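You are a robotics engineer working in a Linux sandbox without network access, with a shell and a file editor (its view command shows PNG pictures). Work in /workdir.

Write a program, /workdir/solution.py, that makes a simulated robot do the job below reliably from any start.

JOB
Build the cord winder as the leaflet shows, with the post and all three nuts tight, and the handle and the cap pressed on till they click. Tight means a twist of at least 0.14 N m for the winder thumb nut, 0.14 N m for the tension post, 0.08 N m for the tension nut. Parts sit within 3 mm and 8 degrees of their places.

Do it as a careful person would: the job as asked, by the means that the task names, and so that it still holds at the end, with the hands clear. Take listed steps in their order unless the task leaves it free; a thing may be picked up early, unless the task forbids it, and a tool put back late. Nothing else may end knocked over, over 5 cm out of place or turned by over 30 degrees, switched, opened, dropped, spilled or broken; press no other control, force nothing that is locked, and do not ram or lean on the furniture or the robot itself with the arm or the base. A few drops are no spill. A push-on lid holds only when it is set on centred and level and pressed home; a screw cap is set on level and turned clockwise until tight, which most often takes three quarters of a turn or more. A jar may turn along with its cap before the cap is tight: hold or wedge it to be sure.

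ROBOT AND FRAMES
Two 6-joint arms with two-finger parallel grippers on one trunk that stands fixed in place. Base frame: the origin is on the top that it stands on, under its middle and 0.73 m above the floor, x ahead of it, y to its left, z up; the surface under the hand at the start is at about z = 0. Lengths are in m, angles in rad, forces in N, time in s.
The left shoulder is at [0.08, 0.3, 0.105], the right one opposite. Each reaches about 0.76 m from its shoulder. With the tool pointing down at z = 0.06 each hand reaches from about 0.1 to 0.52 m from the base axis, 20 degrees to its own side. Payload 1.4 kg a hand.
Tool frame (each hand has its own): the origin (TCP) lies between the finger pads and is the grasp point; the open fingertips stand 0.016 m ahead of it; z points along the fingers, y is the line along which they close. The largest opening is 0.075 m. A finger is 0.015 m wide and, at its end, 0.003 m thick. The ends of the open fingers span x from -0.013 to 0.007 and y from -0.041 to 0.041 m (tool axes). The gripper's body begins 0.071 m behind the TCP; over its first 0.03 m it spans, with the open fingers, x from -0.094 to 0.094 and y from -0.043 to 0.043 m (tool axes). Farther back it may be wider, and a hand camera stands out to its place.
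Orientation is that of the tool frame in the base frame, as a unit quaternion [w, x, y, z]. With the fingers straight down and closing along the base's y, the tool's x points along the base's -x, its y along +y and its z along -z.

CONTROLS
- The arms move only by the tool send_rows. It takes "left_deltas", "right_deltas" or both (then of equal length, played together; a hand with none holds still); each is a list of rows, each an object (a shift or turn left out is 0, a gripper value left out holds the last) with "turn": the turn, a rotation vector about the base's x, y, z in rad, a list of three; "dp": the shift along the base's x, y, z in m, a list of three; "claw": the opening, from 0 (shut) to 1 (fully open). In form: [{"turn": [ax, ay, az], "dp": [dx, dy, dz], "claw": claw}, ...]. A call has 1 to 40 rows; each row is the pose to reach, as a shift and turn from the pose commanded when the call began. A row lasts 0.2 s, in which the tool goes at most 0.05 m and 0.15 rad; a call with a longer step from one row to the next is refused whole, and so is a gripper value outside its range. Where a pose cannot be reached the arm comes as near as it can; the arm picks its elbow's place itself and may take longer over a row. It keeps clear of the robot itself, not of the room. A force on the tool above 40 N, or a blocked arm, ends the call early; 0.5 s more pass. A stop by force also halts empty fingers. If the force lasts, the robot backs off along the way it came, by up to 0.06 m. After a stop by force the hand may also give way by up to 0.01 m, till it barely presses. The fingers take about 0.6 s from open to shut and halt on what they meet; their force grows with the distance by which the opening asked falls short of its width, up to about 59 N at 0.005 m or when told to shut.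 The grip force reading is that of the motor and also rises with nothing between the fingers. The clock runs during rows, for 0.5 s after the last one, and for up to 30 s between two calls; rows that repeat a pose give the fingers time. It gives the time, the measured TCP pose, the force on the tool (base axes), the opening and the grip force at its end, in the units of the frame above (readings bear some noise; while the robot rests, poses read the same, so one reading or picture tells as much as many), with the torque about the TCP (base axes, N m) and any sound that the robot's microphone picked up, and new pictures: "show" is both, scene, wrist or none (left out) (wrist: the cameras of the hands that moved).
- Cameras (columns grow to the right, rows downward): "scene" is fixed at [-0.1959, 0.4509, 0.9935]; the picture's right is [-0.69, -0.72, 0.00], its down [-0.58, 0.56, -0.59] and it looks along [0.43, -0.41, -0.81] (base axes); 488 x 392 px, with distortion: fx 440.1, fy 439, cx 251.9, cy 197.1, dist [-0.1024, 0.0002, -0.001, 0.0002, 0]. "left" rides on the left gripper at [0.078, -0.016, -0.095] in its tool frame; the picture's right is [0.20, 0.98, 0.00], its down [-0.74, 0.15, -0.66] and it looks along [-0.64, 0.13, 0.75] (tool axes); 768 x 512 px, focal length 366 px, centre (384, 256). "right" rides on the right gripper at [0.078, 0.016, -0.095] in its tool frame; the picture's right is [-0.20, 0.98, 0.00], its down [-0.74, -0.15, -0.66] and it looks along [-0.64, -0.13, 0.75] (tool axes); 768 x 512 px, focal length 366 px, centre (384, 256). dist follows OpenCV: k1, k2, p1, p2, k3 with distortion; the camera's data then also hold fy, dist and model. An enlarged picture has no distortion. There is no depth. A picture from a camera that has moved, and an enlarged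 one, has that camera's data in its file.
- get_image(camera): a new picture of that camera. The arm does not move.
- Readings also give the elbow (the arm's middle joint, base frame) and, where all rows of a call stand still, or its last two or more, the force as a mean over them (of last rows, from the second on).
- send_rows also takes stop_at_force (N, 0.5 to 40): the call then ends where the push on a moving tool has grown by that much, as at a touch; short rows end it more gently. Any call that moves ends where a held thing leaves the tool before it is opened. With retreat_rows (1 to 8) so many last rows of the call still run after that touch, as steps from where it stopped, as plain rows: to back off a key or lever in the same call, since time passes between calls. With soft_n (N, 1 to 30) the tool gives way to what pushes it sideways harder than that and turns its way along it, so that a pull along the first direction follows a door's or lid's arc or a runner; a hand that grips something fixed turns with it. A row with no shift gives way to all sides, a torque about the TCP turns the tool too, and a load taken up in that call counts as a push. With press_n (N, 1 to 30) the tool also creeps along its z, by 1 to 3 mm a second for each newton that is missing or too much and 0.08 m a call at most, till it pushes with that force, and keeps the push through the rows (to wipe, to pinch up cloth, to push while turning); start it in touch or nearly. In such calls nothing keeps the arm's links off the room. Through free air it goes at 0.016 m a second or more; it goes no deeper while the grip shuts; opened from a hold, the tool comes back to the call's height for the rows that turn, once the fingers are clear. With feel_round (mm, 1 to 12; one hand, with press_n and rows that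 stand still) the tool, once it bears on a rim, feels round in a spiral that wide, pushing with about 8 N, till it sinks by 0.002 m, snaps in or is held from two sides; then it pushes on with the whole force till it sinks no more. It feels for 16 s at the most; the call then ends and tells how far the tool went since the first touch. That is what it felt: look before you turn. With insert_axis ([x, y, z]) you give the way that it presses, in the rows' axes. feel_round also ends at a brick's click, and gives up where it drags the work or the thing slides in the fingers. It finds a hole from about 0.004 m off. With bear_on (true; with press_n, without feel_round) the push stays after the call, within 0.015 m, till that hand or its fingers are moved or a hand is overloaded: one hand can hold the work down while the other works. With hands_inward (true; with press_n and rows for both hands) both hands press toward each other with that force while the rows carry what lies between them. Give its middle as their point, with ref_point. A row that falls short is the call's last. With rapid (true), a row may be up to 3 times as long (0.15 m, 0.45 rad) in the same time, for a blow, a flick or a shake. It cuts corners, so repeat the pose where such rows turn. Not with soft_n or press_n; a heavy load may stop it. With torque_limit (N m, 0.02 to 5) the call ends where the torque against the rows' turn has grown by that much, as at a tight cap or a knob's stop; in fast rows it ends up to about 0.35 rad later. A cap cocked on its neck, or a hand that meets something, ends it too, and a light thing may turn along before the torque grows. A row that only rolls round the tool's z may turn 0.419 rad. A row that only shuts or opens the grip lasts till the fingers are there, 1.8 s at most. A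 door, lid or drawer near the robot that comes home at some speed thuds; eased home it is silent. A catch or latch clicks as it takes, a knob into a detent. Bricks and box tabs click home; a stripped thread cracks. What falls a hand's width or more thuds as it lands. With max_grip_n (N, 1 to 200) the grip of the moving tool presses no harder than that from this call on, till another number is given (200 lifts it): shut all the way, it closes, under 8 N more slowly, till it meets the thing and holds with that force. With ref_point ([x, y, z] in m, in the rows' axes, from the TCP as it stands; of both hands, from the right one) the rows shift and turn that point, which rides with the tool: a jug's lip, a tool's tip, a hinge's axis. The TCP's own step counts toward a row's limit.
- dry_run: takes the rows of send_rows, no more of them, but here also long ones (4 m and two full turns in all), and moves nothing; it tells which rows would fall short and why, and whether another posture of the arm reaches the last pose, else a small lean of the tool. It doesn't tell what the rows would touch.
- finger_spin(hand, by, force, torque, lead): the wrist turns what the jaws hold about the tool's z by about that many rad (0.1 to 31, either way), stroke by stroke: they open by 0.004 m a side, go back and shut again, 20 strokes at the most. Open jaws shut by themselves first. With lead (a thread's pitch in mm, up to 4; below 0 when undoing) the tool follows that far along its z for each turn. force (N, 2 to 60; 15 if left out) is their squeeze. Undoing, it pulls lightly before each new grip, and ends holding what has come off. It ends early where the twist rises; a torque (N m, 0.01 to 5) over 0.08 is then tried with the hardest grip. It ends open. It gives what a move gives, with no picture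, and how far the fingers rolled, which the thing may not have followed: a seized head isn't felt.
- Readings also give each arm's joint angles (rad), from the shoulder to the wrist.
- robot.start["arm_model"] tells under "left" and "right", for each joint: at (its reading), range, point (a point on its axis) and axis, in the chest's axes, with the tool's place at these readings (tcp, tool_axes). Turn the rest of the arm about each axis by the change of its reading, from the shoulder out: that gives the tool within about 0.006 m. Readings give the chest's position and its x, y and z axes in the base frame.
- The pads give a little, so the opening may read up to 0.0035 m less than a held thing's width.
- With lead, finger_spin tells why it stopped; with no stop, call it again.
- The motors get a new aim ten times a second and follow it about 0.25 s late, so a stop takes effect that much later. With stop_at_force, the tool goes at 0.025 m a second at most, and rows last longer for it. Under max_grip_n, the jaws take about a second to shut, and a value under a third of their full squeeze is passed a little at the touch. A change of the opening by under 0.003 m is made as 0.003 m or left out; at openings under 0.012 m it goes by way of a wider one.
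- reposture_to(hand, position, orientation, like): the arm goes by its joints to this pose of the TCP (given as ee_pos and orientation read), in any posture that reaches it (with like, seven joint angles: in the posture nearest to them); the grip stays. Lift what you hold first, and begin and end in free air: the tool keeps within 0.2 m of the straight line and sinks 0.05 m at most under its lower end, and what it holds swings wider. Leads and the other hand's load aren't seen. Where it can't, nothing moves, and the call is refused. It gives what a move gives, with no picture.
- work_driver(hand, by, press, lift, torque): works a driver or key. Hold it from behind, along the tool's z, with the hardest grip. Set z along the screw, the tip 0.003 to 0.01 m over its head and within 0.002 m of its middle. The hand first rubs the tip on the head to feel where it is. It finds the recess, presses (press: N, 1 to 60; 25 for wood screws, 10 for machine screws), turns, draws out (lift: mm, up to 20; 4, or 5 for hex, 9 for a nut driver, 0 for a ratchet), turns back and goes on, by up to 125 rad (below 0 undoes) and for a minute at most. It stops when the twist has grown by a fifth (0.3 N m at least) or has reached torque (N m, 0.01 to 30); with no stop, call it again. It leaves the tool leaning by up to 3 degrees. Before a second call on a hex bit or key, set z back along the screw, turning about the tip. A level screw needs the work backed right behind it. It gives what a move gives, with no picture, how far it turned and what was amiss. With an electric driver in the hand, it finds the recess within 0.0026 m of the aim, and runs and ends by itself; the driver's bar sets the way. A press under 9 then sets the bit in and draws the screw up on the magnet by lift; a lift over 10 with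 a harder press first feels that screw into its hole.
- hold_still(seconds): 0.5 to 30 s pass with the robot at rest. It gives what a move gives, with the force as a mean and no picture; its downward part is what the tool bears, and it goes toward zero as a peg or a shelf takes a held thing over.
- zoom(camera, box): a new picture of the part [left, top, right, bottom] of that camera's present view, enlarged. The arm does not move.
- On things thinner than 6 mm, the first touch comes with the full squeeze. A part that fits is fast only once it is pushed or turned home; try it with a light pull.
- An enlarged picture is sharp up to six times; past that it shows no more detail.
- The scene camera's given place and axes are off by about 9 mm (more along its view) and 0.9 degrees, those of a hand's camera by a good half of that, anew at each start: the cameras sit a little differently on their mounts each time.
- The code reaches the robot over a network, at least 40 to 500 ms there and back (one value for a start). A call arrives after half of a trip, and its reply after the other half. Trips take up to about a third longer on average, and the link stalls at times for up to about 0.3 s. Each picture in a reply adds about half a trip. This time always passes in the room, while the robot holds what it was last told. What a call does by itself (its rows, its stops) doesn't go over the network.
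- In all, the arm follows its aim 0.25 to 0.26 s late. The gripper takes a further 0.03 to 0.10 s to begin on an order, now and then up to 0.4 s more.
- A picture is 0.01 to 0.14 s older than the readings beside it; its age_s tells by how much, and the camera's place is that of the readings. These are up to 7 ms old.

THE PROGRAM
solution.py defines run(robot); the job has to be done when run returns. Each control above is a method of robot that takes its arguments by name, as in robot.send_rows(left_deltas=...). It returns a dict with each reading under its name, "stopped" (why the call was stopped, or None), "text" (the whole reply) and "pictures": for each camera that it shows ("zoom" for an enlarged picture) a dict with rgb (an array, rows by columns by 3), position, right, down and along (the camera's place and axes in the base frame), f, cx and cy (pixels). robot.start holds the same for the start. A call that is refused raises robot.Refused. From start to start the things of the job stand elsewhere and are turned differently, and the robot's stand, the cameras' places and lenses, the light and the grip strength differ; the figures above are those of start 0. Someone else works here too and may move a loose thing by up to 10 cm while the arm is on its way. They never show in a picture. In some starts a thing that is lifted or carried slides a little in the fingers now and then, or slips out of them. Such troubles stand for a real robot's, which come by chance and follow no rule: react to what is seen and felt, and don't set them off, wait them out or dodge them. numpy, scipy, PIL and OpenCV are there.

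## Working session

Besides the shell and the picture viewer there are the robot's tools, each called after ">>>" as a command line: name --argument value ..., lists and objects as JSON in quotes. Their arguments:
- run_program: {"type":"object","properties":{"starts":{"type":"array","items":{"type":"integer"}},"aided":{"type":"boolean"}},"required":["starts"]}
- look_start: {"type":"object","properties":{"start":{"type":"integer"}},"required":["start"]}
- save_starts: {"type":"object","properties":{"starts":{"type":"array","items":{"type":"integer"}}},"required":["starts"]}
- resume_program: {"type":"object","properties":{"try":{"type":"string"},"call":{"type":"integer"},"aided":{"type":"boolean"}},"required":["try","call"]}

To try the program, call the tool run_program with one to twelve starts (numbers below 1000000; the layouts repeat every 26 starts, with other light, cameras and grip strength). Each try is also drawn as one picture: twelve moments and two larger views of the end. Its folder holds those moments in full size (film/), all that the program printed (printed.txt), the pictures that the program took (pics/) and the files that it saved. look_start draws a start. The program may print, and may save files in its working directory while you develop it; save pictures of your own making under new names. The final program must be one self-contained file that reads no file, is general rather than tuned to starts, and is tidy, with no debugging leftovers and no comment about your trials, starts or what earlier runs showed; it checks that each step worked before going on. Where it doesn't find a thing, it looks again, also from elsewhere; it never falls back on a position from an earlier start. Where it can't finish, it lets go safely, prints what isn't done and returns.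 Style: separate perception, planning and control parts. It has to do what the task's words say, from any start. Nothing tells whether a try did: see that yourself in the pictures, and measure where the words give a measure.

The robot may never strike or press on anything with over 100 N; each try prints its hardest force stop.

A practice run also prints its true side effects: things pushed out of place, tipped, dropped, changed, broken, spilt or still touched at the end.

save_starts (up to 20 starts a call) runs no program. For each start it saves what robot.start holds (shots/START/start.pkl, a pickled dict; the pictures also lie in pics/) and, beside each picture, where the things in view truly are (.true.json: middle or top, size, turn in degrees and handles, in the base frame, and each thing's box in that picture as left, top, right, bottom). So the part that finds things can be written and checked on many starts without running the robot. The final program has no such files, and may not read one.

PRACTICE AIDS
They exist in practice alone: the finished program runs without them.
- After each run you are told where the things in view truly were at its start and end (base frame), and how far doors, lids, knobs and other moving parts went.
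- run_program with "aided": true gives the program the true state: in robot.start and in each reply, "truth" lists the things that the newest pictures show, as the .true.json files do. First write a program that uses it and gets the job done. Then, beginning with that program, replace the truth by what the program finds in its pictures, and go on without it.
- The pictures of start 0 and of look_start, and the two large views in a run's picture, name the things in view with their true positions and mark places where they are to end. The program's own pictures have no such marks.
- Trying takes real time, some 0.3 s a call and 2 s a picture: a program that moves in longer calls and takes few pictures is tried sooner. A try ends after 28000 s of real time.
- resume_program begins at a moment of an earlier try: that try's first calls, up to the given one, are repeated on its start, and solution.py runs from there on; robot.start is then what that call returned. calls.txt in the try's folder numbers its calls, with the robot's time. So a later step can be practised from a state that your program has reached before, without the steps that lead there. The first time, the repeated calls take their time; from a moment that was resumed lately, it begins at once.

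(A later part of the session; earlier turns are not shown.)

```bash
cd /workdir && cat src/a_geometry.py src/b_mesh.py src/c_models.py
```

```text
import copy
import functools
import numpy as np
import cv2
from scipy import ndimage
from scipy.spatial import ConvexHull
from scipy.spatial.transform import Rotation

cv2.setNumThreads(1)

# ======================================================================================
# Geometry and kinematics
# ======================================================================================

MM = 0.001
DEG = np.pi / 180
EX, EY, EZ = np.eye(3)


def unit(v):
    v = np.asarray(v, float)
    return v / np.maximum(np.linalg.norm(v, axis=-1, keepdims=True), 1e-12)


def rot(vector):
    return cv2.Rodrigues(np.asarray(vector, float))[0]


def rotvec(matrix):
    return Rotation.from_matrix(matrix).as_rotvec()


def pose(position=(0, 0, 0), rotation=None):
    T = np.eye(4)
    T[:3, 3] = position
    if rotation is not None:
        T[:3, :3] = rotation
    return T


def inv(T):
    back = np.array(T)
    back[..., :3, :3] = T[..., :3, :3].swapaxes(-1, -2)
    back[..., :3, 3:] = -back[..., :3, :3] @ T[..., :3, 3:]
    return back


def apply(T, points):
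    return np.asarray(points, float) @ T[:3, :3].T + T[:3, 3]


def apply_each(poses, points):
    """The points as placed by each of several poses."""
    return points @ poses[..., :3, :3].swapaxes(-1, -2) + poses[..., None, :3, 3]


def twist(axis, point=(0, 0, 0)):
    K = np.zeros((4, 4))
    K[:3, :3] = np.cross(np.eye(3), axis)
    K[:3, 3] = np.cross(point, axis)
    return K


def hinged(K, angles):
    """The poses that turn by the angles about the axis of a twist."""
    angles = np.asarray(angles, float)[..., None, None]
    return np.eye(4) + np.sin(angles) * K + (1 - np.cos(angles)) * (K @ K)


def shifted(T, shift):
    T = np.array(T)
    T[..., :3, 3] += shift
    return T


def turned(T, vector, about=None):
    """T turned by a rotation vector (outer axes) about a point, by default its own origin."""
    about = T[:3, 3] if about is None else np.asarray(about, float)
    R = rot(vector)
    return pose(about + R @ (T[:3, 3] - about), R @ T[:3, :3])


def nudged(T, step):
    """T after a step of six numbers: a shift and a turn about its own origin, in outer axes."""
    return pose(T[:3, 3] + step[:3], rot(step[3:]) @ T[:3, :3])


def difference(T, reference):
    """The step of six numbers that takes reference to T."""
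    return np.r_[T[:3, 3] - reference[:3, 3], rotvec(T[:3, :3] @ reference[:3, :3].T)]


def swing_between(a, b):
    """The shortest rotation vector that takes direction a to direction b."""
    axis = np.cross(a, b)
    size = np.linalg.norm(axis)
    if size < 1e-9:
        return np.zeros(3) if np.dot(a, b) > 0 else np.pi * unit(np.cross(a, [0.3, 0.5, 0.8]))
    return axis / size * np.arctan2(size, np.dot(a, b))


def angle_between(a, b):
    return np.arctan2(np.linalg.norm(np.cross(a, b)), np.dot(a, b))


def wrap(angle, period=2 * np.pi):
    return (angle + period / 2) % period - period / 2


def heading(angle):
    return np.array([np.cos(angle), np.sin(angle), 0.0])


def azimuth(v):
    return np.arctan2(v[..., 1], v[..., 0])


def lattice(*axes):
    return np.stack(np.meshgrid(*axes, indexing="ij"), -1).reshape(-1, len(axes))


def tilt_of(T):
    """The angle between a frame's z and the vertical."""
    return np.arccos(np.clip(T[..., 2, 2], -1, 1))


def spun(T, angles):
    """The poses of T turned about the vertical through its origin."""
    return hinged(twist(EZ, T[:3, 3]), angles) @ T


def full_circle(count):
    return np.arange(count) * 2 * np.pi / count


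def upright(x, y, z=0.0, yaw=0.0):
    return pose([x, y, z], rot(yaw * EZ))


def spread_of(shift, turn):
    """The covariance of a step of six numbers, from the standard deviations of its shift and turn."""
    return np.diag(np.r_[np.broadcast_to(shift, 3), np.broadcast_to(turn, 3)] ** 2.0)


def in_axes(R, spread):
    """A covariance of steps, given in a frame with rotation R, in the outer axes."""
    both = np.kron(np.eye(2), R)
    return both @ spread @ both.T


def carry(offset):
    """The matrix that gives the step of a point at an offset from the step of the origin."""
    matrix = np.eye(6)
    matrix[:3, 3:] = np.cross(offset, np.eye(3))
    return matrix


class Grid:
    """Square cells over the robot's surroundings; rows run along x and columns along y."""

    def __init__(self, pitch):
        self.pitch, self.corner = pitch, np.array([-0.4, -1.05])
        self.shape = (round(1.35 / pitch), round(2.1 / pitch))
        self.x, self.y = (self.corner[:, None, None] + np.indices(self.shape) * pitch).astype(np.float32)

    def index(self, points):
        cells = np.round((np.asarray(points)[..., :2] - self.corner) / self.pitch).astype(int)
        return np.clip(cells[..., 0], 0, self.shape[0] - 1), np.clip(cells[..., 1], 0, self.shape[1] - 1)

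    def polygon(self, points):
        """Points in the form that OpenCV draws."""
        return np.round((np.asarray(points)[..., 1::-1] - self.corner[::-1]) / self.pitch).astype(np.int32)

    def distance_to(self, point):
        return np.hypot(self.x - point[0], self.y - point[1])


class Kinematics:
    """One arm as the robot reads it. Joints: yaw, shoulder, elbow, pitch, swing, roll; all zero with the tool down."""

    AXES = np.array([EZ, EY, EY, EY, EX, EZ])
    POINTS = np.array([[0, 0, 0], [0.02, 0, 0], [0.02, 0, 0.264], [0.265, 0, 0.324],
                       [0.265, 0, 0.25], [0.265, 0, 0.25]])
    TWISTS = np.array([twist(axis, point) for axis, point in zip(AXES, POINTS)])
    TOOL = pose([0.221, 0, 0.0837], np.diag([-1.0, 1.0, -1.0]))
    ZERO = np.array([0, 0, 1, 1, 1, 0]) * np.pi / 2
    REAL_JOINTS = [0, 1, 3, 4, 5, 6]

    def __init__(self, side, start):
        model = start["arm_model"][side]
        self.side, self.mirror = side, 1 if side == "left" else -1
        self.signs = np.array([-self.mirror, 1, 1, 1, self.mirror, self.mirror])
        self.origin = np.array([*model["point"][0][:2], start["chest position"][2]])
        limits = (np.array(model["range"])[self.REAL_JOINTS].T - self.ZERO) * self.signs
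        self.lower, self.upper = limits.min(0), limits.max(0)

    def from_reply(self, reply):
        """The joint angles that agree best with the rounded angles and tool pose in a reply."""
        q = (np.array(reply[self.side + "_joint angles"])[self.REAL_JOINTS] - self.ZERO) * self.signs
        w, x, y, z = reply[self.side + "_orientation"]
        read = pose(reply[self.side + "_ee_pos"], Rotation.from_quat([x, y, z, w]).as_matrix())
        weights = np.repeat([6.0, 0.7], 3)
        J = self.jacobian(q) * weights[:, None]
        return q + np.linalg.solve(J.T @ J + np.eye(6), J.T @ (difference(read, self.forward(q)) * weights))

    def links(self, q):
        """How each link has moved from where it is at zero angles."""
        moves = hinged(self.TWISTS, q)
        moves[..., 0, :3, 3] += self.origin
        for i in range(1, 6):
            moves[..., i, :, :] = moves[..., i - 1, :, :] @ moves[..., i, :, :]
        return moves

    def forward(self, q):
        return self.links(q)[..., 5, :, :] @ self.TOOL

    def jacobian(self, q, point=None):
        """The step of a point that rides with the tool, by default the TCP, for a step of each joint."""
        links = self.links(q)
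        point = (links[5] @ self.TOOL)[:3, 3] if point is None else point
        axes = np.einsum("nij,nj->ni", links[:, :3, :3], self.AXES)
        pivots = np.einsum("nij,nj->ni", links[:, :3, :3], self.POINTS) + links[:, :3, 3]
        return np.vstack([np.cross(axes, point - pivots).T, axes.T])

    def inverse(self, T):
        """The elbow-up joint angles for tool poses, not a number where too far; limits are not checked."""
        moved = T @ inv(self.TOOL)
        wrist = moved[..., :3, :3] @ self.POINTS[4] + moved[..., :3, 3] - self.origin
        yaw = azimuth(wrist)
        R = hinged(self.TWISTS[0], -yaw) @ moved
        lean = np.arctan2(R[..., 0, 2], R[..., 2, 2])
        swing = -np.arcsin(np.clip(R[..., 1, 2], -1, 1))
        roll = np.arctan2(R[..., 1, 0], R[..., 1, 1])
        upper, fore, hand = np.diff(self.POINTS[1:5], axis=0)
        x = np.hypot(wrist[..., 0], wrist[..., 1]) - self.POINTS[1, 0] - hand[2] * np.sin(lean)
        z = wrist[..., 2] - hand[2] * np.cos(lean)
        a, b = np.linalg.norm(upper), np.linalg.norm(fore)
        cosine = (x * x + z * z - a * a - b * b) / (2 * a * b)
        bend = np.arccos(np.where(np.abs(cosine) < 0.97, cosine, np.nan))
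        shoulder = np.arctan2(x, z) - np.arctan2(b * np.sin(bend), a + b * cosine)
        elbow = bend - np.arctan2(fore[0], fore[2])
        return np.stack([yaw, shoulder, elbow, lean - shoulder - elbow, swing, roll], -1)

    def margin(self, q):
        """How far the nearest joint is from its end."""
        return np.nan_to_num(np.minimum(q - self.lower, self.upper - q).min(-1), nan=-1.0)


# ======================================================================================
# Shapes
# ======================================================================================

def ring(radius, z, count, centre=(0, 0)):
    """A loop of points in mm; radius is a number or one number for each point."""
    angles = full_circle(count)
    return np.c_[centre[0] + radius * np.cos(angles), centre[1] + radius * np.sin(angles), np.full(count, z)]


def lathe(profile, count=32, centre=(0, 0)):
    """A solid of revolution. Its (radius, z) profile runs outward along the bottom, up, and back in."""
    evened = 2 / (1 + np.cos(np.pi / count)) if count > 6 else 1
    return np.array([ring(np.asarray(r) * evened, z, count, centre) for r, z in profile])


def cylinder(radius, bottom, top, count=24, centre=(0, 0)):
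    return lathe([(0, bottom), (radius, bottom), (radius, top), (0, top)], count, centre)


def prism(outline, bottom, top):
    """A star-shaped, anticlockwise outline drawn out along z."""
    outline = np.asarray(outline, float)
    middle = np.tile(outline.mean(0), (len(outline), 1))
    levels = [(middle, bottom), (outline, bottom), (outline, top), (middle, top)]
    return np.array([np.c_[xy, np.full(len(xy), z)] for xy, z in levels])


def rounded_box(x0, x1, y0, y1, radius=0.0):
    steps = np.linspace(0, np.pi / 2, 5 if radius else 1)
    corners = [(x1 - radius, y1 - radius), (x0 + radius, y1 - radius),
               (x0 + radius, y0 + radius), (x1 - radius, y0 + radius)]
    return np.array([(x + radius * np.cos(a + k * np.pi / 2), y + radius * np.sin(a + k * np.pi / 2))
                     for k, (x, y) in enumerate(corners) for a in steps])


def box(x0, x1, y0, y1, bottom, top):
    return prism(rounded_box(x0, x1, y0, y1), bottom, top)


def tube(inner, outer, bottom, top, count=32):
    return lathe([(inner, bottom), (outer, bottom), (outer, top), (inner, top)], count)


def stadium(start, centre, radius):
    """A bar along x with one round end."""
    angles = np.linspace(-np.pi / 2, np.pi / 2, 9)
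    return np.vstack([np.c_[centre + radius * np.cos(angles), radius * np.sin(angles)], [[start, radius], [start, -radius]]])


def on_end(loops):
    """A solid with its x and z exchanged."""
    return loops[:, ::-1, ::-1]


def hexagon(across_flats, count=36):
    """The radii of a hexagon that has a corner on x."""
    return across_flats / 2 / np.cos(wrap(full_circle(count) + np.pi / 6, np.pi / 3))


def blocks_of(loops):
    """Upright boxes with rounded corners that hold a solid, each as its middle, half sizes and corner radius."""
    level = np.ptp(loops[..., 2], axis=1).max() < 1e-6
    slabs = [loops[i:i + 2] for i in range(len(loops) - 1) if loops[i + 1, 0, 2] > loops[i, 0, 2]] if level else [loops]
    for slab in slabs:
        low, high = slab.min((0, 1)), slab.max((0, 1))
        middle, half = (low + high) / 2, (high - low) / 2
        is_round = np.linalg.norm(slab[..., :2] - middle[:2], axis=-1).max() < 1.05 * half[:2].max()
        yield np.r_[middle, half, half[:2].min() if is_round else 0] * MM


def gear_outline(teeth, pitch_radius):
    """Teeth given by their half widths at three radii, the first tooth along x."""
    flank = np.array([(pitch_radius + rise, half) for rise, half in TOOTH])
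    tooth = np.vstack([flank * [1, -1], flank[::-1]])
    return np.vstack([tooth @ rot(EZ * k * 2 * np.pi / teeth)[:2, :2].T for k in range(teeth)])


class Mesh:
    """Solids, each a stack of loops in mm, with the edges that can show in a picture."""

    def __init__(self, *solids, crease=38 * DEG):
        self.solids = solids
        vertices, quads, edges, sides, used = [], [], [], [], 0
        for loops in solids:
            here = used + np.arange(loops.shape[0] * loops.shape[1]).reshape(loops.shape[:2])
            beside, above = np.roll(here, -1, 1), np.roll(here, -1, 0)
            quads.append(np.stack([here, beside, np.roll(beside, -1, 0), above], -1).reshape(-1, 4))
            edges += [np.stack([here, beside], -1), np.stack([above, here], -1)]
            sides += [np.stack([here, np.roll(here, 1, 0)], -1), np.stack([here, np.roll(here, 1, 1)], -1)]
            vertices.append(loops.reshape(-1, 3) * MM)
            used += here.size
        self.vertices, self.quads = np.vstack(vertices), np.vstack(quads)
        corners = self.vertices[self.quads]
        areas = np.cross(corners[:, 2] - corners[:, 0], corners[:, 3] - corners[:, 1])
        self.normals, self.middles = unit(areas), corners.mean(1)
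        self.areas = np.linalg.norm(areas, axis=1) / 2
        edges, sides = (np.vstack([a.reshape(-1, 2) for a in group]) for group in (edges, sides))
        real = (self.areas[sides] > 1e-11).all(1)
        self.edges, self.sides = edges[real], sides[real]
        self.sharp = np.einsum("ij,ij->i", *self.normals[self.sides.T]) < np.cos(crease)
        self.centre = (self.vertices.min(0) + self.vertices.max(0)) / 2
        self.size = np.linalg.norm(self.vertices - self.centre, axis=1).max()
        self.blocks = [block for loops in solids for block in blocks_of(loops)]

    def distance(self, points):
        """Roughly how far points are from the mesh, below zero inside; bores count as filled."""
        nearest = np.inf
        for block in self.blocks:
            x, y, z = (np.abs(points - block[:3]) - block[3:6] + [block[6], block[6], 0]).T
            side = np.hypot(np.maximum(x, 0), np.maximum(y, 0)) + np.minimum(np.maximum(x, y), 0) - block[6]
            outside = np.hypot(np.maximum(side, 0), np.maximum(z, 0))
            nearest = np.minimum(nearest, outside + np.minimum(np.maximum(side, z), 0))
        return nearest

    def centre_of_mass(self):
        volumes = self.areas * np.einsum("ij,ij->i", self.normals, self.middles)
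        return 0.75 * volumes @ self.middles / volumes.sum()

    def resting_normals(self):
        """The outward normals of the faces of the convex hull on which the mesh can lie, the lowest way first."""
        faces, centre = ConvexHull(self.vertices).equations, self.centre_of_mass()
        heights = -(faces[:, :3] @ centre + faces[:, 3])
        feet = centre + heights[:, None] * faces[:, :3]
        stable = (feet @ faces[:, :3].T + faces[:, 3]).max(1) < 0.1 * MM
        return faces[stable, :3][np.argsort(heights[stable])]

    def facing(self, eye):
        return (np.einsum("ij,ij->i", self.normals, eye - self.middles) > 0) & (self.areas > 1e-11)

    def reach_of_rays(self, eye, points):
        """How far along each ray from the eye to a point the mesh is met, as a share of the way."""
        rays = points - eye
        share = np.full(len(points), np.inf)
        near = np.linalg.norm(np.cross(unit(rays), self.centre - eye), axis=1) < self.size
        if near.any():
            quads = self.quads[self.facing(eye)]
            a, b, c = (self.vertices[np.vstack([quads[:, :3], quads[:, [0, 2, 3]]])] - eye).transpose(1, 0, 2)
            volume = np.einsum("ij,ij->i", a, np.cross(b, c))
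            solid = np.abs(volume) > 1e-13
            weights = [(rays[near] @ (np.cross(p, q)[solid] / volume[solid, None]).T)
                       for p, q in ((b, c), (c, a), (a, b))]
            inside = (weights[0] >= 0) & (weights[1] >= 0) & (weights[2] >= 0)
            share[near] = 1 / np.maximum((sum(weights) * inside).max(1, initial=0), 1e-9)
        return share

    def hides(self, eye, points, slack=0.6 * MM):
        return self.reach_of_rays(eye, points) < 1 - slack / np.linalg.norm(points - eye, axis=1)

    def edge_points(self, eye, count):
        """Evenly spread points on the creases and contours that face the eye.

        Gives the points, the edges' directions (the front face lies to their left), and the angle between points."""
        front = self.facing(eye)[self.sides]
        contour = front[:, 0] != front[:, 1]
        chosen = np.flatnonzero(contour | (self.sharp & front[:, 0]))
        ends = np.where(front[chosen, :1], self.edges[chosen], self.edges[chosen, ::-1])
        a, b = self.vertices[ends.T]
        lengths = np.linalg.norm(unit(b - eye) - unit(a - eye), axis=1)
        total = np.cumsum(lengths)
        marks = (np.arange(count) + 0.5) * total[-1] / count
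        index = np.searchsorted(total, marks)
        along = 1 - (total[index] - marks) / lengths[index]
        self.last_samples = ends[index], along
        return a[index] + (b - a)[index] * along[:, None], unit(b - a)[index], total[-1] / count


# ======================================================================================
# Models of the hand, the fixtures and the parts (lengths in mm, measured from pictures)
# ======================================================================================

TOOTH = [(-3.5, 2.4), (0.0, 1.9), (2.4, 0.68)]
FULL_OPENING = 75 * MM
FINGER_TIP = np.array([[6.5, 0, 16], [-5.7, 0, 16]]) * MM
FINGER_SKEW = rot(np.array([0.38, -0.35, 0.29]) * DEG)


def mirrored(solids, side):
    return [(loops * [1, -1, 1])[:, ::-1] for loops in solids] if side == "left" else solids


def finger_solids(gap):
    """The right hand's fingers in its tool frame, each from its sections as (z, outer y)."""
    solids = []
    for sign, sections in ((1, [(-61.4, 24.7), (-53.5, 24.8), (-11.1, 7.5), (16, 3.0)]),
                           (-1, [(-61.4, 23.4), (-47.4, 23.1), (-10.4, 7.8), (16, 3.1)])):
        loops = []
        for z, outer in sections:
            inner, back = np.interp(z, [-61.4, 16], [4.2, 0]), np.interp(z, [-61.4, 16], [-78.2, -6.3])
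            loops.append([(6.3, inner, z), (6.3, outer, z), (back, outer, z), (back, inner, z)])
        loops = np.array(loops) + [0, gap / MM / 2, 0]
        caps = np.repeat(loops[[0, -1]].mean(1, keepdims=True), 4, 1)
        loops = np.concatenate([caps[:1], loops, caps[1:]])
        solids.append((loops if sign > 0 else (loops * [1, -1, 1])[:, ::-1]) @ FINGER_SKEW.T)
    return solids


@functools.lru_cache(32)
def hand_meshes(gap, side):
    """The fingers and the palm."""
    half = gap / MM / 2
    palm = [box(-87, 8, -half - 26, -half + 37, -75, -59), box(-87, -3, -48, 48, -100, -64)]
    return Mesh(*mirrored(finger_solids(gap), side)), Mesh(*mirrored(palm, side))


@functools.lru_cache(32)
def hand_spheres(gap):
    """Spheres (x, y, z, radius) that fill the hand, with a margin that grows away from the fingertips."""
    spheres = []
    for z in (14.5, 11.5, 7.5, 2, -5, -13, -22, -32, -43, -54):
        inner, back = np.interp(z, [-61.4, 16], [4.2, 0]), np.interp(z, [-61.4, 16], [-77.5, -5.6])
        radius = (np.interp(z, [-50, -11, 16], [24.5, 7.8, 3.0]) - inner) / 2
        first, last = back + 1.2 * radius, 6.5 - radius
        spheres += [(x, sign * (gap / MM / 2 + inner + radius), z, radius + 0.04 * (14.5 - z)) for sign in (1, -1)
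                    for x in np.linspace(first, last, int((last - first) / max(1.4 * radius, 4)) + 2)]
    width = max(gap / MM / 2 + 37, 48) - 10
    spheres += [(x, y, -70, 14) for x, y in lattice(np.linspace(-80, 0, 6), np.linspace(-width, width, 7))]
    spheres += [(x, y, -95, 26) for x, y in lattice([-72, -44, -14], [-30, 0, 30])]
    spheres += [(x, y, -102, 22) for x, y in lattice([30, 60, 88], [-14, 14])]
    spheres += [(-44, 0, z, 38) for z in (-125, -166)]
    return np.array(spheres) * MM


# Spheres that fill the upper arm, the forearm and the wrist at zero angles, by the number of their link.
ARM_SPHERES = {1: np.array([(20, 0, z, 50) for z in (130, 200, 264)]) * MM,
               2: np.array([(x, 0, 324, 45) for x in (60, 120, 190, 265)]) * MM,
               3: np.array([(x, 0, 250, 38) for x in (305, 335)]) * MM}
FOLDED_ARM = Mesh(cylinder(60, 0, 400), box(-160, 245, -70, 70, 140, 520))
SHOULDER = Mesh(box(-60, 25, -105, 105, 0, 6), cylinder(48, 0, 140))
POLE = Mesh(cylinder(56, 0, 25), cylinder(30, 0, 1000))

PLATE_TOP, WASHER_TOP = 14, 16
CRANK_X, IDLER_X, REEL_X, POST_X, SLOT_X = -101, -40.5, 0, 62.4, 106.5
PLATE_OUTLINE = rounded_box(-158.4, 127, -47.9, 47.9, 10)


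def spindle(x, washer, shoulder, tip):
    return [cylinder(washer, PLATE_TOP - 1, WASHER_TOP, 24, (x, 0)),
            lathe([(0, 15), (5, 15), (5, shoulder), (3, shoulder + 0.5), (3, tip), (0, tip)], 16, (x, 0))]


PLATE = Mesh(prism(PLATE_OUTLINE, 0, PLATE_TOP),
             cylinder(3.3, 13, 14.02, 16, (POST_X, 0)),
             box(SLOT_X - 2.95, SLOT_X + 2.95, -6.45, 6.45, 13, 14.02),
             *[cylinder(4.8, 13, 18.4, 16, (x, y)) for x in (-147, 115.6) for y in (-36.1, 36.1)],
             *spindle(CRANK_X, 15, 55, 64), *spindle(IDLER_X, 10, 35, 42.4), *spindle(REEL_X, 9, 87, 96.4))

BOARD_TOP, BOARD_HOLE = 12, (67.5, 12.8, 22)
BOARD = Mesh(box(-92.3, 92.3, -112.7, 112.7, 0, BOARD_TOP),
             tube(3.4, 11, 11, BOARD_HOLE[2], 24) + [*BOARD_HOLE[:2], 0],
             lathe([(0, 11), (16, 11), (16, 19.4), (7.5, 19.4), (7.5, 22.3), (0, 22.3)], 24, (-52.4, 75)),
             cylinder(2.5, 11, 21, 16, (65, -45)), box(67, 81, 65, 85, 11, 24.7))

# The leaflet's frame lies in its face; the wall stands behind it.
LEAFLET_FACE = pose(np.array([0, -96.5, 1.5]) * MM, rot(60 * DEG * EX))
LEAFLET = Mesh(box(-211, 211, 0, 301, -3, 0))
BEHIND_LEAFLET = Mesh(box(-215, 215, -90, 100, 0, 12), box(-215, 215, 30, 100, 0, 230), box(-2000, 2000, 150, 500, 0, 1500))
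CONE = Mesh(lathe([(0, 0), (47, 0), (44, 70), (37, 145), (17, 145), (15, 165), (0, 165)], 24))


class Kind:
    """A kind of part. Its frame stands on its underside, as it is built in.

    waists: where the fingers may take it, each a radius and the lowest and highest z in mm, the best first.
    sides: for a part that is not round, the azimuths along which the fingers may close, one list for each waist.
    period: the turn after which it looks the same; zero for a round part.
    reversible: it fits either way up. blind: its ends differ mainly by the bore in the lower one.
    stands: it can be left standing on the table."""

    def __init__(self, name, mesh, waists, squeeze=30, sides=None, period=0.0, reversible=False, blind=False, stands=True):
        self.name, self.mesh, self.squeeze, self.period, self.reversible = name, mesh, squeeze, period, reversible
        self.waists, self.sides, self.blind, self.stands = np.array(waists) * MM, sides, blind, stands
        self.height = mesh.vertices[:, 2].max()
        self.flip = turned(np.eye(4), np.pi * EX, [0, 0, self.height / 2])
        self.skin = np.c_[self.spread_points(60), np.zeros(60)]
        self.rests = []
        for normal in [-EZ, *mesh.resting_normals()]:
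            if all(self.apart(normal, -rest[2, :3]) > 12 * DEG for rest in self.rests):
                self.rests.append(self.grounded(pose(rotation=rot(swing_between(normal, -EZ))), 0.0))

    def apart(self, a, b):
        """How much two directions in the part's frame differ, given its symmetry."""
        if self.sides:
            return angle_between(a, b)
        a, b = (abs(v[2]) if self.reversible else v[2] for v in (a, b))
        return abs(np.arcsin(np.clip(a, -1, 1)) - np.arcsin(np.clip(b, -1, 1)))

    def spread_points(self, count):
        points = np.vstack([self.mesh.vertices, self.mesh.middles])
        distances, chosen = np.linalg.norm(points - self.mesh.centre, axis=1), []
        for _ in range(count):
            chosen.append(points[distances.argmax()])
            distances = np.minimum(distances, np.linalg.norm(points - chosen[-1], axis=1))
        return np.array(chosen)

    def bottom(self, T):
        return (self.mesh.vertices @ T[2, :3]).min() + T[2, 3]

    def grounded(self, T, level):
        return shifted(T, (level - self.bottom(T)) * EZ)


def gear(teeth):
    return prism(gear_outline(teeth, 1.25 * teeth - 0.18), 0, 9.4)


def knurled_nut(radius, hub, height):
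    return Mesh(lathe([(3.9, 0), (hub, 0), (hub, 4.1), (radius, 4.1), (radius, height), (3.4, height)]))


PIN_X, ARM_TOP = 50, 37.5
PINION = Kind("reel pinion", Mesh(gear(12), cylinder(11.15, 9, 13), lathe([(0, 10), (8.8, 10), (8.8, 18.8), (0, 18.8)], 6),
                                  tube(5.3, 7.55, 10, 69.4, 24)), [(7.55, 50, 70), (7.55, 24, 50)], period=60 * DEG)
IDLER = Kind("idler gear", Mesh(gear(20), tube(5.3, 10.03, 9, 19.4)), [(10, 11, 20), (27.2, 1.5, 9.4)], period=18 * DEG)
CRANK = Kind("crank wheel", Mesh(gear(28), tube(5.3, 12.9, 9, ARM_TOP), prism(stadium(7, PIN_X, 9), 29.4, ARM_TOP - 0.01),
                                 lathe([(0, 37), (3.95, 37), (3.95, 59.5), (3, 61.8), (0, 61.8)], 16, (PIN_X, 0))),
             [(12.9, 20, 38)], squeeze=45, sides=[[90, 270]], period=360 * DEG)
HANDLE = Kind("crank handle", Mesh(lathe([(5, 0), (7.9, 0), (9.4, 3), (9.4, 33.3), (7.3, 35.7), (0, 35.7), (0, 25), (4.2, 25)])),
              [(9.4, 16, 33)], squeeze=45, blind=True)
CAP = Kind("idler cap", Mesh(lathe([(3.6, 0), (8.95, 0), (8.95, 9.9), (7.55, 11.1), (0, 11.1), (0, 8), (3.2, 8)])),
           [(9, 2, 10)], squeeze=45, blind=True)
THUMB_NUT = Kind("thumb nut", knurled_nut(11.6, 7.45, 14), [(11.8, 3, 14)])
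DRIVE_FLANGE = Kind("drive flange", Mesh(np.array([ring(r, z, 36) for r, z in [
    (hexagon(17.6), 0), (28.05, 0), (28.05, 5.1), (14.15, 5.1), (14.15, 11.4), (hexagon(17.2), 11.4)]])),
    [(14.1, 6, 11.5), (28, 1.2, 5)], period=60 * DEG)
CORE = Kind("reel core", Mesh(tube(14.5, 17, 0, 43.4)), [(17, 26, 44)], squeeze=8, reversible=True)
TOP_FLANGE = Kind("top flange", Mesh(lathe([(7.95, 0), (14, 0), (14, 6.8), (28.2, 6.8), (28.2, 11.7), (7.95, 11.7)], 40)), [(28, 3, 12)])
POST = Kind("tension post", Mesh(lathe([(0, 0), (2.75, 0), (2.75, 8.1), (8.95, 8.1), (8.95, 36.7), (7.6, 36.7), (7.6, 43.8),
                                        (2.55, 43.8), (2.55, 70), (0, 70)], 24)), [(9, 22, 37), (9, 8, 22)], squeeze=45, stands=False)
DISC = Kind("tension disc", Mesh(lathe([(3.35, 3.7), (8.9, 3.7), (13.95, 0), (14, 0), (14, 0.9), (9, 4.7), (3.35, 4.7)]), crease=25 * DEG),
            [(14, -4, 4.5)], squeeze=12)
SPRING = Kind("tension spring", Mesh(tube(4.0, 4.7, 0, 13.4, 20)), [(4.6, 4, 14)], squeeze=8, reversible=True)
TENSION_NUT = Kind("tension nut", knurled_nut(9.65, 6, 13), [(9.8, 3, 13)])
GUIDE = Kind("cord guide", Mesh(on_end(prism(stadium(12, 48.2, 9.05), -3.88, 3.88)),
                                on_end(cylinder(4.95, -4.15, 4.15, 16, (48.9, 0))), box(-2.6, 2.6, -6, 6, 0, 12.5)),
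             [(4, 26, 42), (9.05, 30, 48)], sides=[[0, 180], [90, 270]], period=180 * DEG, stands=False)
KIT = [PINION, IDLER, CRANK, HANDLE, CAP, THUMB_NUT, THUMB_NUT, DRIVE_FLANGE, CORE, TOP_FLANGE, POST, DISC, DISC, SPRING,
       TENSION_NUT, GUIDE]

# Where the board's holders keep parts, in the board's frame.
HOLDERS = [(DISC, pose(np.array([-53, -41, 17.2]) * MM)), (DISC, pose(np.array([12, -41, 21]) * MM) @ DISC.flip),
           (GUIDE, pose(np.array([74, 75, 12.5]) * MM)), (POST, pose(np.array([*BOARD_HOLE[:2], BOARD_HOLE[2] - 8.1]) * MM))]
```

```bash
cd /workdir && cat src/d_picture.py src/e_calibration.py
```

```text
# ======================================================================================
# Perception: pictures and fitting shapes to them
# ======================================================================================

class Picture:
    """A pinhole picture with its colour gradients."""

    CHANNELS = np.array([[0.33, 0.34, 0.33], [1.0, -1.0, 0.0], [0.4, 0.4, -0.8]], np.float32)
    TONES = np.array([[0.33, 0.34, 0.33], [1.0, -1.0, 0.0], [0.5, 0.5, -1.0]], np.float32)

    def __init__(self, data):
        self.rgb = data["rgb"]
        self.height, self.width = self.rgb.shape[:2]
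        self.f, self.centre = data["f"], np.array([data["cx"], data["cy"]]) - 0.5
        axes = np.array([data["right"], data["down"], data["along"]]).T
        self.read_pose = pose(data["position"], Rotation.from_matrix(axes).as_matrix())
        self.bounds = np.array([[0.0, 0.0], [self.width - 1, self.height - 1]])

    def window(self, middle, half_width, scale):
        """A square cut-out, rescaled; what lies outside the picture repeats its border."""
        part = copy.copy(self)
        side = int(2 * half_width * scale) + 1
        corner = np.asarray(middle) - half_width
        source = self.rgb if scale > 0.7 else cv2.GaussianBlur(self.rgb, (0, 0), 0.4 / scale)
        part.rgb = cv2.warpAffine(source, np.c_[np.eye(2), -corner] * scale, (side, side), borderMode=cv2.BORDER_REPLICATE)
        part.height = part.width = side
        part.f, part.centre = self.f * scale, (self.centre - corner) * scale
        part.bounds = np.clip((self.bounds - corner) * scale, 0, side - 1)
        return part

    def around(self, point, radius, pitch):
        """The window that shows what lies within a radius of a point (camera's axes), with pitch metres to a pixel."""
        per_metre = self.f / max(point[2], 0.03)
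        half_width = radius * per_metre * min(np.linalg.norm(point) / max(point[2], 0.03), 1.5)
        return self.window(self.project(point), half_width, min(1 / (pitch * per_metre), 2.5))

    def project(self, points):
        return self.f * points[..., :2] / np.maximum(points[..., 2:], 1e-3) + self.centre

    def rays(self, pixels):
        flat = (np.asarray(pixels, float) - self.centre) / self.f
        return np.concatenate([flat, np.ones_like(flat[..., :1])], -1)

    def contains(self, pixels, border=0):
        return ((pixels >= self.bounds[0] + border) & (pixels <= self.bounds[1] - border)).all(-1)

    def paint(self, mask, mesh, T):
        """Fill in the mesh's outline."""
        seen = apply(T, mesh.vertices)
        quads = mesh.quads[mesh.facing(inv(T)[:3, 3])]
        corners = np.round(np.clip(self.project(seen), -2e4, 2e4) * 4).astype(np.int32)
        for quad in quads[(seen[quads, 2] > 0.005).all(1)]:
            cv2.fillConvexPoly(mask, corners[quad], 1, shift=2)
        return mask

    def tones(self):
        """Lightness, redness and warmth of each pixel, as logarithms."""
        return cv2.transform(np.log(cv2.GaussianBlur(self.rgb.astype(np.float32), (0, 0), 0.8) + 5), self.TONES)

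    @functools.lru_cache(2)
    def gradients(self, blur):
        """The gradients of brightness and two colour differences along columns and rows, in units of the grain."""
        smooth = cv2.GaussianBlur(cv2.transform(self.rgb.astype(np.float32), self.CHANNELS), (0, 0), blur)
        dx, dy = (cv2.Sobel(smooth, cv2.CV_32F, *order, scale=1 / 8) for order in ((1, 0), (0, 1)))
        grain = np.median(np.abs(dx[::4, ::4]), axis=(0, 1)) * 1.5 + 0.15 / blur
        return dx / grain, dy / grain

    @functools.lru_cache(1)
    def edge_maps(self):
        """For eight directions of the normal, how surely each pixel lies on such an edge."""
        dx, dy = self.gradients(1.0)
        xx, xy, yy = (np.einsum("ijk,ijk->ij", a, b) for a, b in ((dx, dx), (dx, dy), (dy, dy)))
        sure = 1 / (xx + yy + 25) / (xx + yy + 1e-6)
        return [sure * np.maximum((xx - yy) * np.float32(np.cos(a)) + 2 * xy * np.float32(np.sin(a)), 0) ** 2 for a in full_circle(8)]

    def edge_strength(self, pixels, normals, blur):
        """How strong an edge with the given normal is at each of the pixels (rows: normals)."""
        dx, dy = (sample(g, pixels) for g in self.gradients(blur))
        nx, ny = normals.astype(np.float32).T[:, :, None, None]
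        across = np.sqrt(((dx * nx + dy * ny) ** 2).sum(-1))
        along = np.sqrt(((dx * ny - dy * nx) ** 2).sum(-1))
        return np.maximum(across - along, 0)


def sample(image, pixels):
    pixels = np.ascontiguousarray(pixels, np.float32)
    flat = pixels.ndim == 2
    values = cv2.remap(image, pixels[None] if flat else pixels, None, cv2.INTER_LINEAR, borderMode=cv2.BORDER_REPLICATE)
    return values[0] if flat else values


def direction_bins(normals):
    return np.round(azimuth(normals) * 8 / np.pi).astype(int) % 8


class Edges:
    """The edge points of a mesh that a picture should show; poses are in the camera's axes."""

    def __init__(self, picture, mesh, T, others=(), count=400):
        eye = inv(T)[:3, 3]
        points, directions, spacing = mesh.edge_points(eye, count)
        seen = apply(T, points)
        keep = ~mesh.hides(eye, points)
        self.unhidden = max(keep.sum(), 1)
        keep &= (seen[:, 2] > 0.02) & picture.contains(picture.project(seen), 3)
        for other, place in others:
            back = inv(place)
            keep[keep] = ~other.hides(back[:3, 3], apply(back, seen[keep]))
        self.keep = keep
        self.picture, self.mesh = picture, mesh
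        self.points, self.directions, self.length = points[keep], directions[keep], spacing * keep.sum()

    def __len__(self):
        return len(self.points)

    def drawn(self, T):
        """Pixels, and normals that point away from the front face."""
        seen = apply(T, self.points)
        pixels = self.picture.project(seen)
        tangent = unit(self.picture.project(seen + 1e-4 * self.directions @ T[:3, :3].T) - pixels)
        return pixels, np.c_[-tangent[:, 1], tangent[:, 0]]

    def jacobian(self, T, normals):
        """How each point moves along its normal with a step of the pose."""
        seen = apply(T, self.points)
        pull = np.c_[normals, -np.einsum("ij,ij->i", normals, seen[:, :2]) / seen[:, 2]] * self.picture.f / seen[:, 2:]
        return np.hstack([pull, np.cross(seen - T[:3, 3], pull)])

    def search(self, T, reach):
        """For each point the offset to the likeliest edge along its normal, and how sure that edge is."""
        pixels, normals = self.drawn(T)
        blur = 1.0 if reach < 7 else 1.6
        spacing = max(0.5, reach / 16)
        steps = np.arange(-reach - spacing, reach + 1.5 * spacing, spacing)
        strength = self.picture.edge_strength(pixels[:, None] + steps[:, None] * normals[:, None], normals, blur)
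        before, middle, after = strength[:, :-2], strength[:, 1:-1], strength[:, 2:]
        merit = (middle > before) * (middle >= after) * np.log1p((middle / 3) ** 2) * np.exp(-1.5 * (steps[1:-1] / reach) ** 2)
        rows, best = np.arange(len(pixels)), merit.argmax(1)
        before, middle, after = before[rows, best], middle[rows, best], after[rows, best]
        offsets = steps[1 + best] + spacing * np.clip(0.5 * (after - before) / np.maximum(2 * middle - before - after, 1e-6), -0.5, 0.5)
        sureness = (merit[rows, best] > 0) * middle ** 3 / (middle ** 3 + 4 ** 3)
        return offsets, sureness, normals


class Fit:
    """A mesh's pose in the camera's axes, with the information that the picture gave.

    support: the share of its edges that were found; visible: the share of them that is in view.
    evidence: the length of the edges found, less that of the edges missed, by which rival fits are compared."""

    def __init__(self, T, information, support, visible, length):
        self.pose, self.information, self.support, self.visible = T, information, support, visible
        self.evidence = (support - 0.33) * length


def fit_edges(picture, mesh, T, prior, spread, others=(), reaches=(10, 6, 4, 2.5, 2), count=400):
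    """Refine the pose T. The prior pose holds with the covariance spread (of a step of six numbers)."""
    firmness = np.linalg.inv(spread)
    edges = None
    for turn, reach in enumerate(reaches):
        if turn % 2 == 0:
            edges = Edges(picture, mesh, T, others, count)
        if len(edges) < 8:
            return Fit(T, np.zeros((6, 6)), 0.0, 0.0, 0.0)
        offsets, sureness, normals = edges.search(T, reach)
        J = edges.jacobian(T, normals)
        scale, away, step = max(0.3 * reach, 0.6), difference(T, prior), np.zeros(6)
        worth = min(1.0, 40 / len(edges)) / scale ** 2
        for _ in range(5):
            agreement = sureness / (1 + ((offsets - J @ step) / scale) ** 2) ** 1.5
            information = (J.T * agreement) @ J * worth
            step = np.linalg.solve(information + firmness, J.T @ (agreement * offsets) * worth - firmness @ away)
        T = nudged(T, step)
    support = (sureness * (np.abs(offsets - J @ step) < 1.2)).mean()
    return Fit(T, information, support, len(edges) / edges.unhidden, edges.length)


def slide_search(picture, mesh, T, radius, others=(), count=160):
    """Slide the mesh's edges over the picture by up to radius pixels. Gives the best score and its pose."""
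    edges = Edges(picture, mesh, T, others, count)
    if len(edges) < 12:
        return 0.0, T
    pixels, normals = edges.drawn(T)
    maps, side = picture.edge_maps(), 2 * radius + 1
    score = np.zeros((side, side), np.float32)
    for (u, v), k in zip(np.round(pixels).astype(int) - radius, direction_bins(normals)):
        patch = maps[k][max(v, 0):v + side, max(u, 0):u + side]
        score[max(-v, 0):, max(-u, 0):][:patch.shape[0], :patch.shape[1]] += patch
    _, best, _, place = cv2.minMaxLoc(score)
    middle = apply(T, mesh.centre)
    aim = picture.rays(picture.project(middle) + np.array(place) - radius)
    return best / len(edges), turned(T, swing_between(middle, aim), about=np.zeros(3))


# ======================================================================================
# Perception: where the hands truly are
# ======================================================================================

class TrueArm:
    """The true hand and camera of one arm for given readings.

    Its errors: six joint offsets, six amounts of play, four of sag, a step of the base and a step of the hand."""

    PLAY = np.array([3.3, 1.2, 1.2, 1.2, 1.2, 1.2]) * 1e-3
    SPREAD = np.r_[[1.8 * DEG] * 6, [1.2e-3] * 6, [0.5 * DEG] * 4,
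                   [3 * MM] * 3, [0.7 * DEG] * 3, [2.5 * MM] * 3, [0.8 * DEG] * 3]

    def __init__(self, side, start):
        self.side, self.kinematics = side, Kinematics(side, start)
        read_hand = self.kinematics.forward(self.kinematics.from_reply(start))
        self.mount = self.read_mount = inv(read_hand) @ Picture(start["pictures"][side]).read_pose
        self.set_errors(np.zeros(len(self.SPREAD)))

    def set_errors(self, errors):
        self.errors = errors
        self.offsets, self.play, self.sag = errors[:6], self.PLAY + errors[6:12], errors[12:16]
        self.base = shifted(turned(np.eye(4), errors[19:22], self.kinematics.origin), errors[16:19])
        self.tool = nudged(np.eye(4), errors[22:])

    @staticmethod
    def loads(q):
        """Rough shares of the arm's weight on the shoulder, elbow, pitch and swing joints."""
        fore = q[..., 1] + q[..., 2]
        return np.stack([np.sin(q[..., 1]) + np.cos(fore) - 1, np.cos(fore) - 1,
                         np.sin(fore + q[..., 3]), np.sin(q[..., 4])], -1)

    def bend(self, q, lag=0.0):
        """True less read joint angles; lag tells, from -1 to 1, at which end of its play each joint is."""
        bend = np.zeros(q.shape) + self.offsets + self.play * lag
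        bend[..., 1:5] += self.sag * self.loads(q)
        return bend

    def links(self, q, lag=0.0):
        return self.base @ self.kinematics.links(q + self.bend(q, lag))

    def hand(self, q, lag=0.0):
        return self.links(q, lag)[..., 5, :, :] @ self.kinematics.TOOL @ self.tool

    def camera(self, q, lag=0.0):
        return self.hand(q, lag) @ self.mount

    def solve(self, T):
        """The readings at which the hand truly has the poses T."""
        q = self.kinematics.inverse(inv(self.base) @ T @ inv(self.tool))
        return q - self.bend(q - self.offsets)

    def sensitivity(self, q, lag, point):
        """The step of a point that rides with the hand for a change of each error; the first six are the joints'."""
        joints = self.kinematics.jacobian(q + self.bend(q, lag), apply(inv(self.base), point))
        joints = np.kron(np.eye(2), self.base[:3, :3]) @ joints
        hand = self.hand(q, lag)
        return np.hstack([joints, joints * lag, joints[:, 1:5] * self.loads(q), carry(point - self.kinematics.origin),
                          carry(point - hand[:3, 3]) @ np.kron(np.eye(2), hand[:3, :3])])


class Calibration:
    """Both arms' errors and the plate's place, from sightings of the plate and of things that lie level."""

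    JOINT_NOISE, STEP_NOISE = 1.2e-3, spread_of(0.25 * MM, 1e-3)

    def __init__(self, start):
        self.arms = {side: TrueArm(side, start) for side in ("right", "left")}
        count = len(TrueArm.SPREAD)
        self.slots = {side: slice(3 + i * count, 3 + (i + 1) * count) for i, side in enumerate(self.arms)}
        self.firmness = np.diag(np.r_[1.0, 1.0, 1.0, TrueArm.SPREAD, TrueArm.SPREAD] ** -2.0)
        self.state, self.covariance = np.zeros(3 + 2 * count), np.linalg.inv(self.firmness)
        self.mean, self.plate, self.sightings, self.anchored = self.state.copy(), None, [], False

    def add(self, view, fit, level=None):
        """Take in a sighting: of the plate, or of a thing whose frame lies level at that height."""
        if self.plate is None:
            first = view.camera @ fit.pose
            self.mean[:3] = self.state[:3] = *first[:2, 3], azimuth(first[:3, 0])
        self.sightings.append((view.side, view.q, view.lag, fit, level))
        for _ in range(2):
            self.improve()
        if self.anchored:
            self.anchor()

    def anchor(self):
        """Fix the plate's place, so that the world's frame stays as it is, and sum up the sightings so far."""
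        self.firmness = np.linalg.inv(self.covariance)
        self.firmness[:3, :3] += np.eye(3) * (not self.anchored) * 1e10
        self.covariance, self.mean = np.linalg.inv(self.firmness), self.state.copy()
        self.sightings, self.anchored = [], True

    def improve(self):
        normal, pull = self.firmness.copy(), self.firmness @ (self.mean - self.state)
        for side, q, lag, fit, level in self.sightings:
            camera = self.arms[side].camera(q, lag)
            seen = camera @ fit.pose
            place = upright(*self.state[:2], 0, self.state[2]) if level is None else upright(*seen[:2, 3], level, azimuth(seen[:3, 0]))
            J, noise = self.linearised(side, q, lag, seen[:3, 3])
            information = in_axes(camera[:3, :3], fit.information)
            weight = np.linalg.solve(np.eye(6) + information @ noise, information)
            if level is not None:
                free = weight[:, [0, 1, 5]]
                weight = weight - free @ np.linalg.solve(free[[0, 1, 5]] + np.eye(3), free.T)
                J[:, :3] = 0
            miss = difference(seen, place)
            if self.plate is not None:
                leeway = np.linalg.solve(np.eye(6) + weight @ J @ self.covariance @ J.T, weight)
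                weight = weight / (1 + miss @ leeway @ miss / 30)
            normal += J.T @ weight @ J
            pull -= J.T @ weight @ miss
        self.covariance = np.linalg.inv(normal)
        self.state = self.state + self.covariance @ pull
        self.plate = upright(*self.state[:2], 0, self.state[2])
        for side, arm in self.arms.items():
            arm.set_errors(self.state[self.slots[side]])

    def linearised(self, side, q, lag, point):
        """How a point seen by a hand moves against the plate with the state, and what no state explains."""
        J = np.zeros((6, len(self.state)))
        J[:, self.slots[side]] = sensitivity = self.arms[side].sensitivity(q, lag, point)
        J[:, :3] = -carry(point - [*self.state[:2], 0])[:, [0, 1, 5]]
        return J, sensitivity[:, :6] @ sensitivity[:, :6].T * self.JOINT_NOISE ** 2 + self.STEP_NOISE

    def gain(self, side, q):
        """How much a sighting of the plate at these readings would tell."""
        J, noise = self.linearised(side, q, 0.0, self.plate[:3, 3])
        return np.linalg.slogdet(np.eye(6) + np.linalg.solve(noise + spread_of(0.5 * MM, 0.2 * DEG), J @ self.covariance @ J.T))[1]

    def doubt(self, view, point):
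        """The covariance, in the camera's axes, of the pose in which a thing at the point will be seen."""
        J, noise = self.linearised(view.side, view.q, view.lag, point)
        return in_axes(view.camera[:3, :3].T, J @ self.covariance @ J.T + noise)


class View:
    """A wide picture from a hand, with the readings at which it was taken."""

    def __init__(self, true_arm, q, lag, gap, picture):
        self.arm, self.side, self.q, self.lag, self.gap, self.picture = true_arm, true_arm.side, q, lag, gap, picture
        self.fingers, self.palm = hand_meshes(round(gap, 4), self.side)

    @property
    def camera(self):
        return self.arm.camera(self.q, self.lag)

    @property
    def hand_parts(self):
        """The meshes of the hand with their poses in the camera's axes."""
        return [(mesh, inv(self.arm.mount)) for mesh in (self.fingers, self.palm)]

    def hand_mask(self, picture, border):
        mask = np.zeros((picture.height, picture.width), np.uint8)
        for mesh, T in self.hand_parts:
            picture.paint(mask, mesh, T)
        return cv2.dilate(mask, np.ones((2 * border + 1,) * 2)) > 0

    def from_above(self, image, grid, z=0.0):
        """An image of this view's size, laid on the level z; zero where it does not reach."""
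        camera = inv(self.camera)
        K = np.array([[self.picture.f, 0, self.picture.centre[0]], [0, self.picture.f, self.picture.centre[1]], [0, 0, 1]])
        H = K @ np.c_[camera[:3, 1] * grid.pitch, camera[:3, 0] * grid.pitch, apply(camera, [*grid.corner, z])]
        laid = cv2.warpPerspective(image, H, grid.shape[::-1], flags=cv2.INTER_LINEAR | cv2.WARP_INVERSE_MAP)
        laid[grid.x * camera[2, 0] + grid.y * camera[2, 1] + z * camera[2, 2] + camera[2, 3] < 0.05] = 0
        return laid

    def pixels(self, points):
        return self.picture.project(apply(inv(self.camera), points))

    def on_level(self, pixels, z):
        camera = self.camera
        rays = self.picture.rays(pixels) @ camera[:3, :3].T
        return camera[:3, 3] + rays * (z - camera[2, 3]) / np.minimum(rays[..., 2:], -1e-3)


def fit_mount(views):
    """Where a camera sits on its hand, from the fingers' edges in several of its views."""
    prior, spread = inv(views[0].arm.read_mount), spread_of([4 * MM, 4 * MM, 9 * MM], 0.5 * DEG)
    hinge = carry(prior[:3, 3])
    spread = hinge @ spread @ hinge.T

    def refit(view, T, reaches):
        return fit_edges(view.picture, view.fingers, T, prior, spread, [(view.palm, T)], reaches)

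    shifts = lattice(*(np.arange(-span, span + 0.1, pitch) * MM for span, pitch in ((12, 1), (12, 1), (27, 2))))
    guesses = []
    for view in views:
        edges = Edges(view.picture, view.fingers, prior, [(view.palm, prior)], 120)
        maps = [cv2.blur(cv2.dilate(m, np.ones((3, 3))), (5, 5)) for m in view.picture.edge_maps()]
        score = sum(sample(maps[k], view.picture.project(point + shifts))
                    for point, k in zip(apply(prior, edges.points), direction_bins(edges.drawn(prior)[1])))
        guesses += [refit(view, shifted(prior, shifts[i]), (8, 6, 4, 2.5)).pose for i in np.argsort(-score)[[0, 4]]]
    best = max(guesses, key=lambda T: sum(refit(view, T, (2,)).support for view in views))
    fits = [refit(view, best, (5, 3, 2, 2)) for view in views]
    information = sum(fit.information for fit in fits) + np.linalg.inv(spread)
    pull = sum((fit.information + np.linalg.inv(spread) / len(fits)) @ difference(fit.pose, best) for fit in fits)
    return inv(nudged(best, np.linalg.solve(information, pull))), np.mean([fit.support for fit in fits])
```

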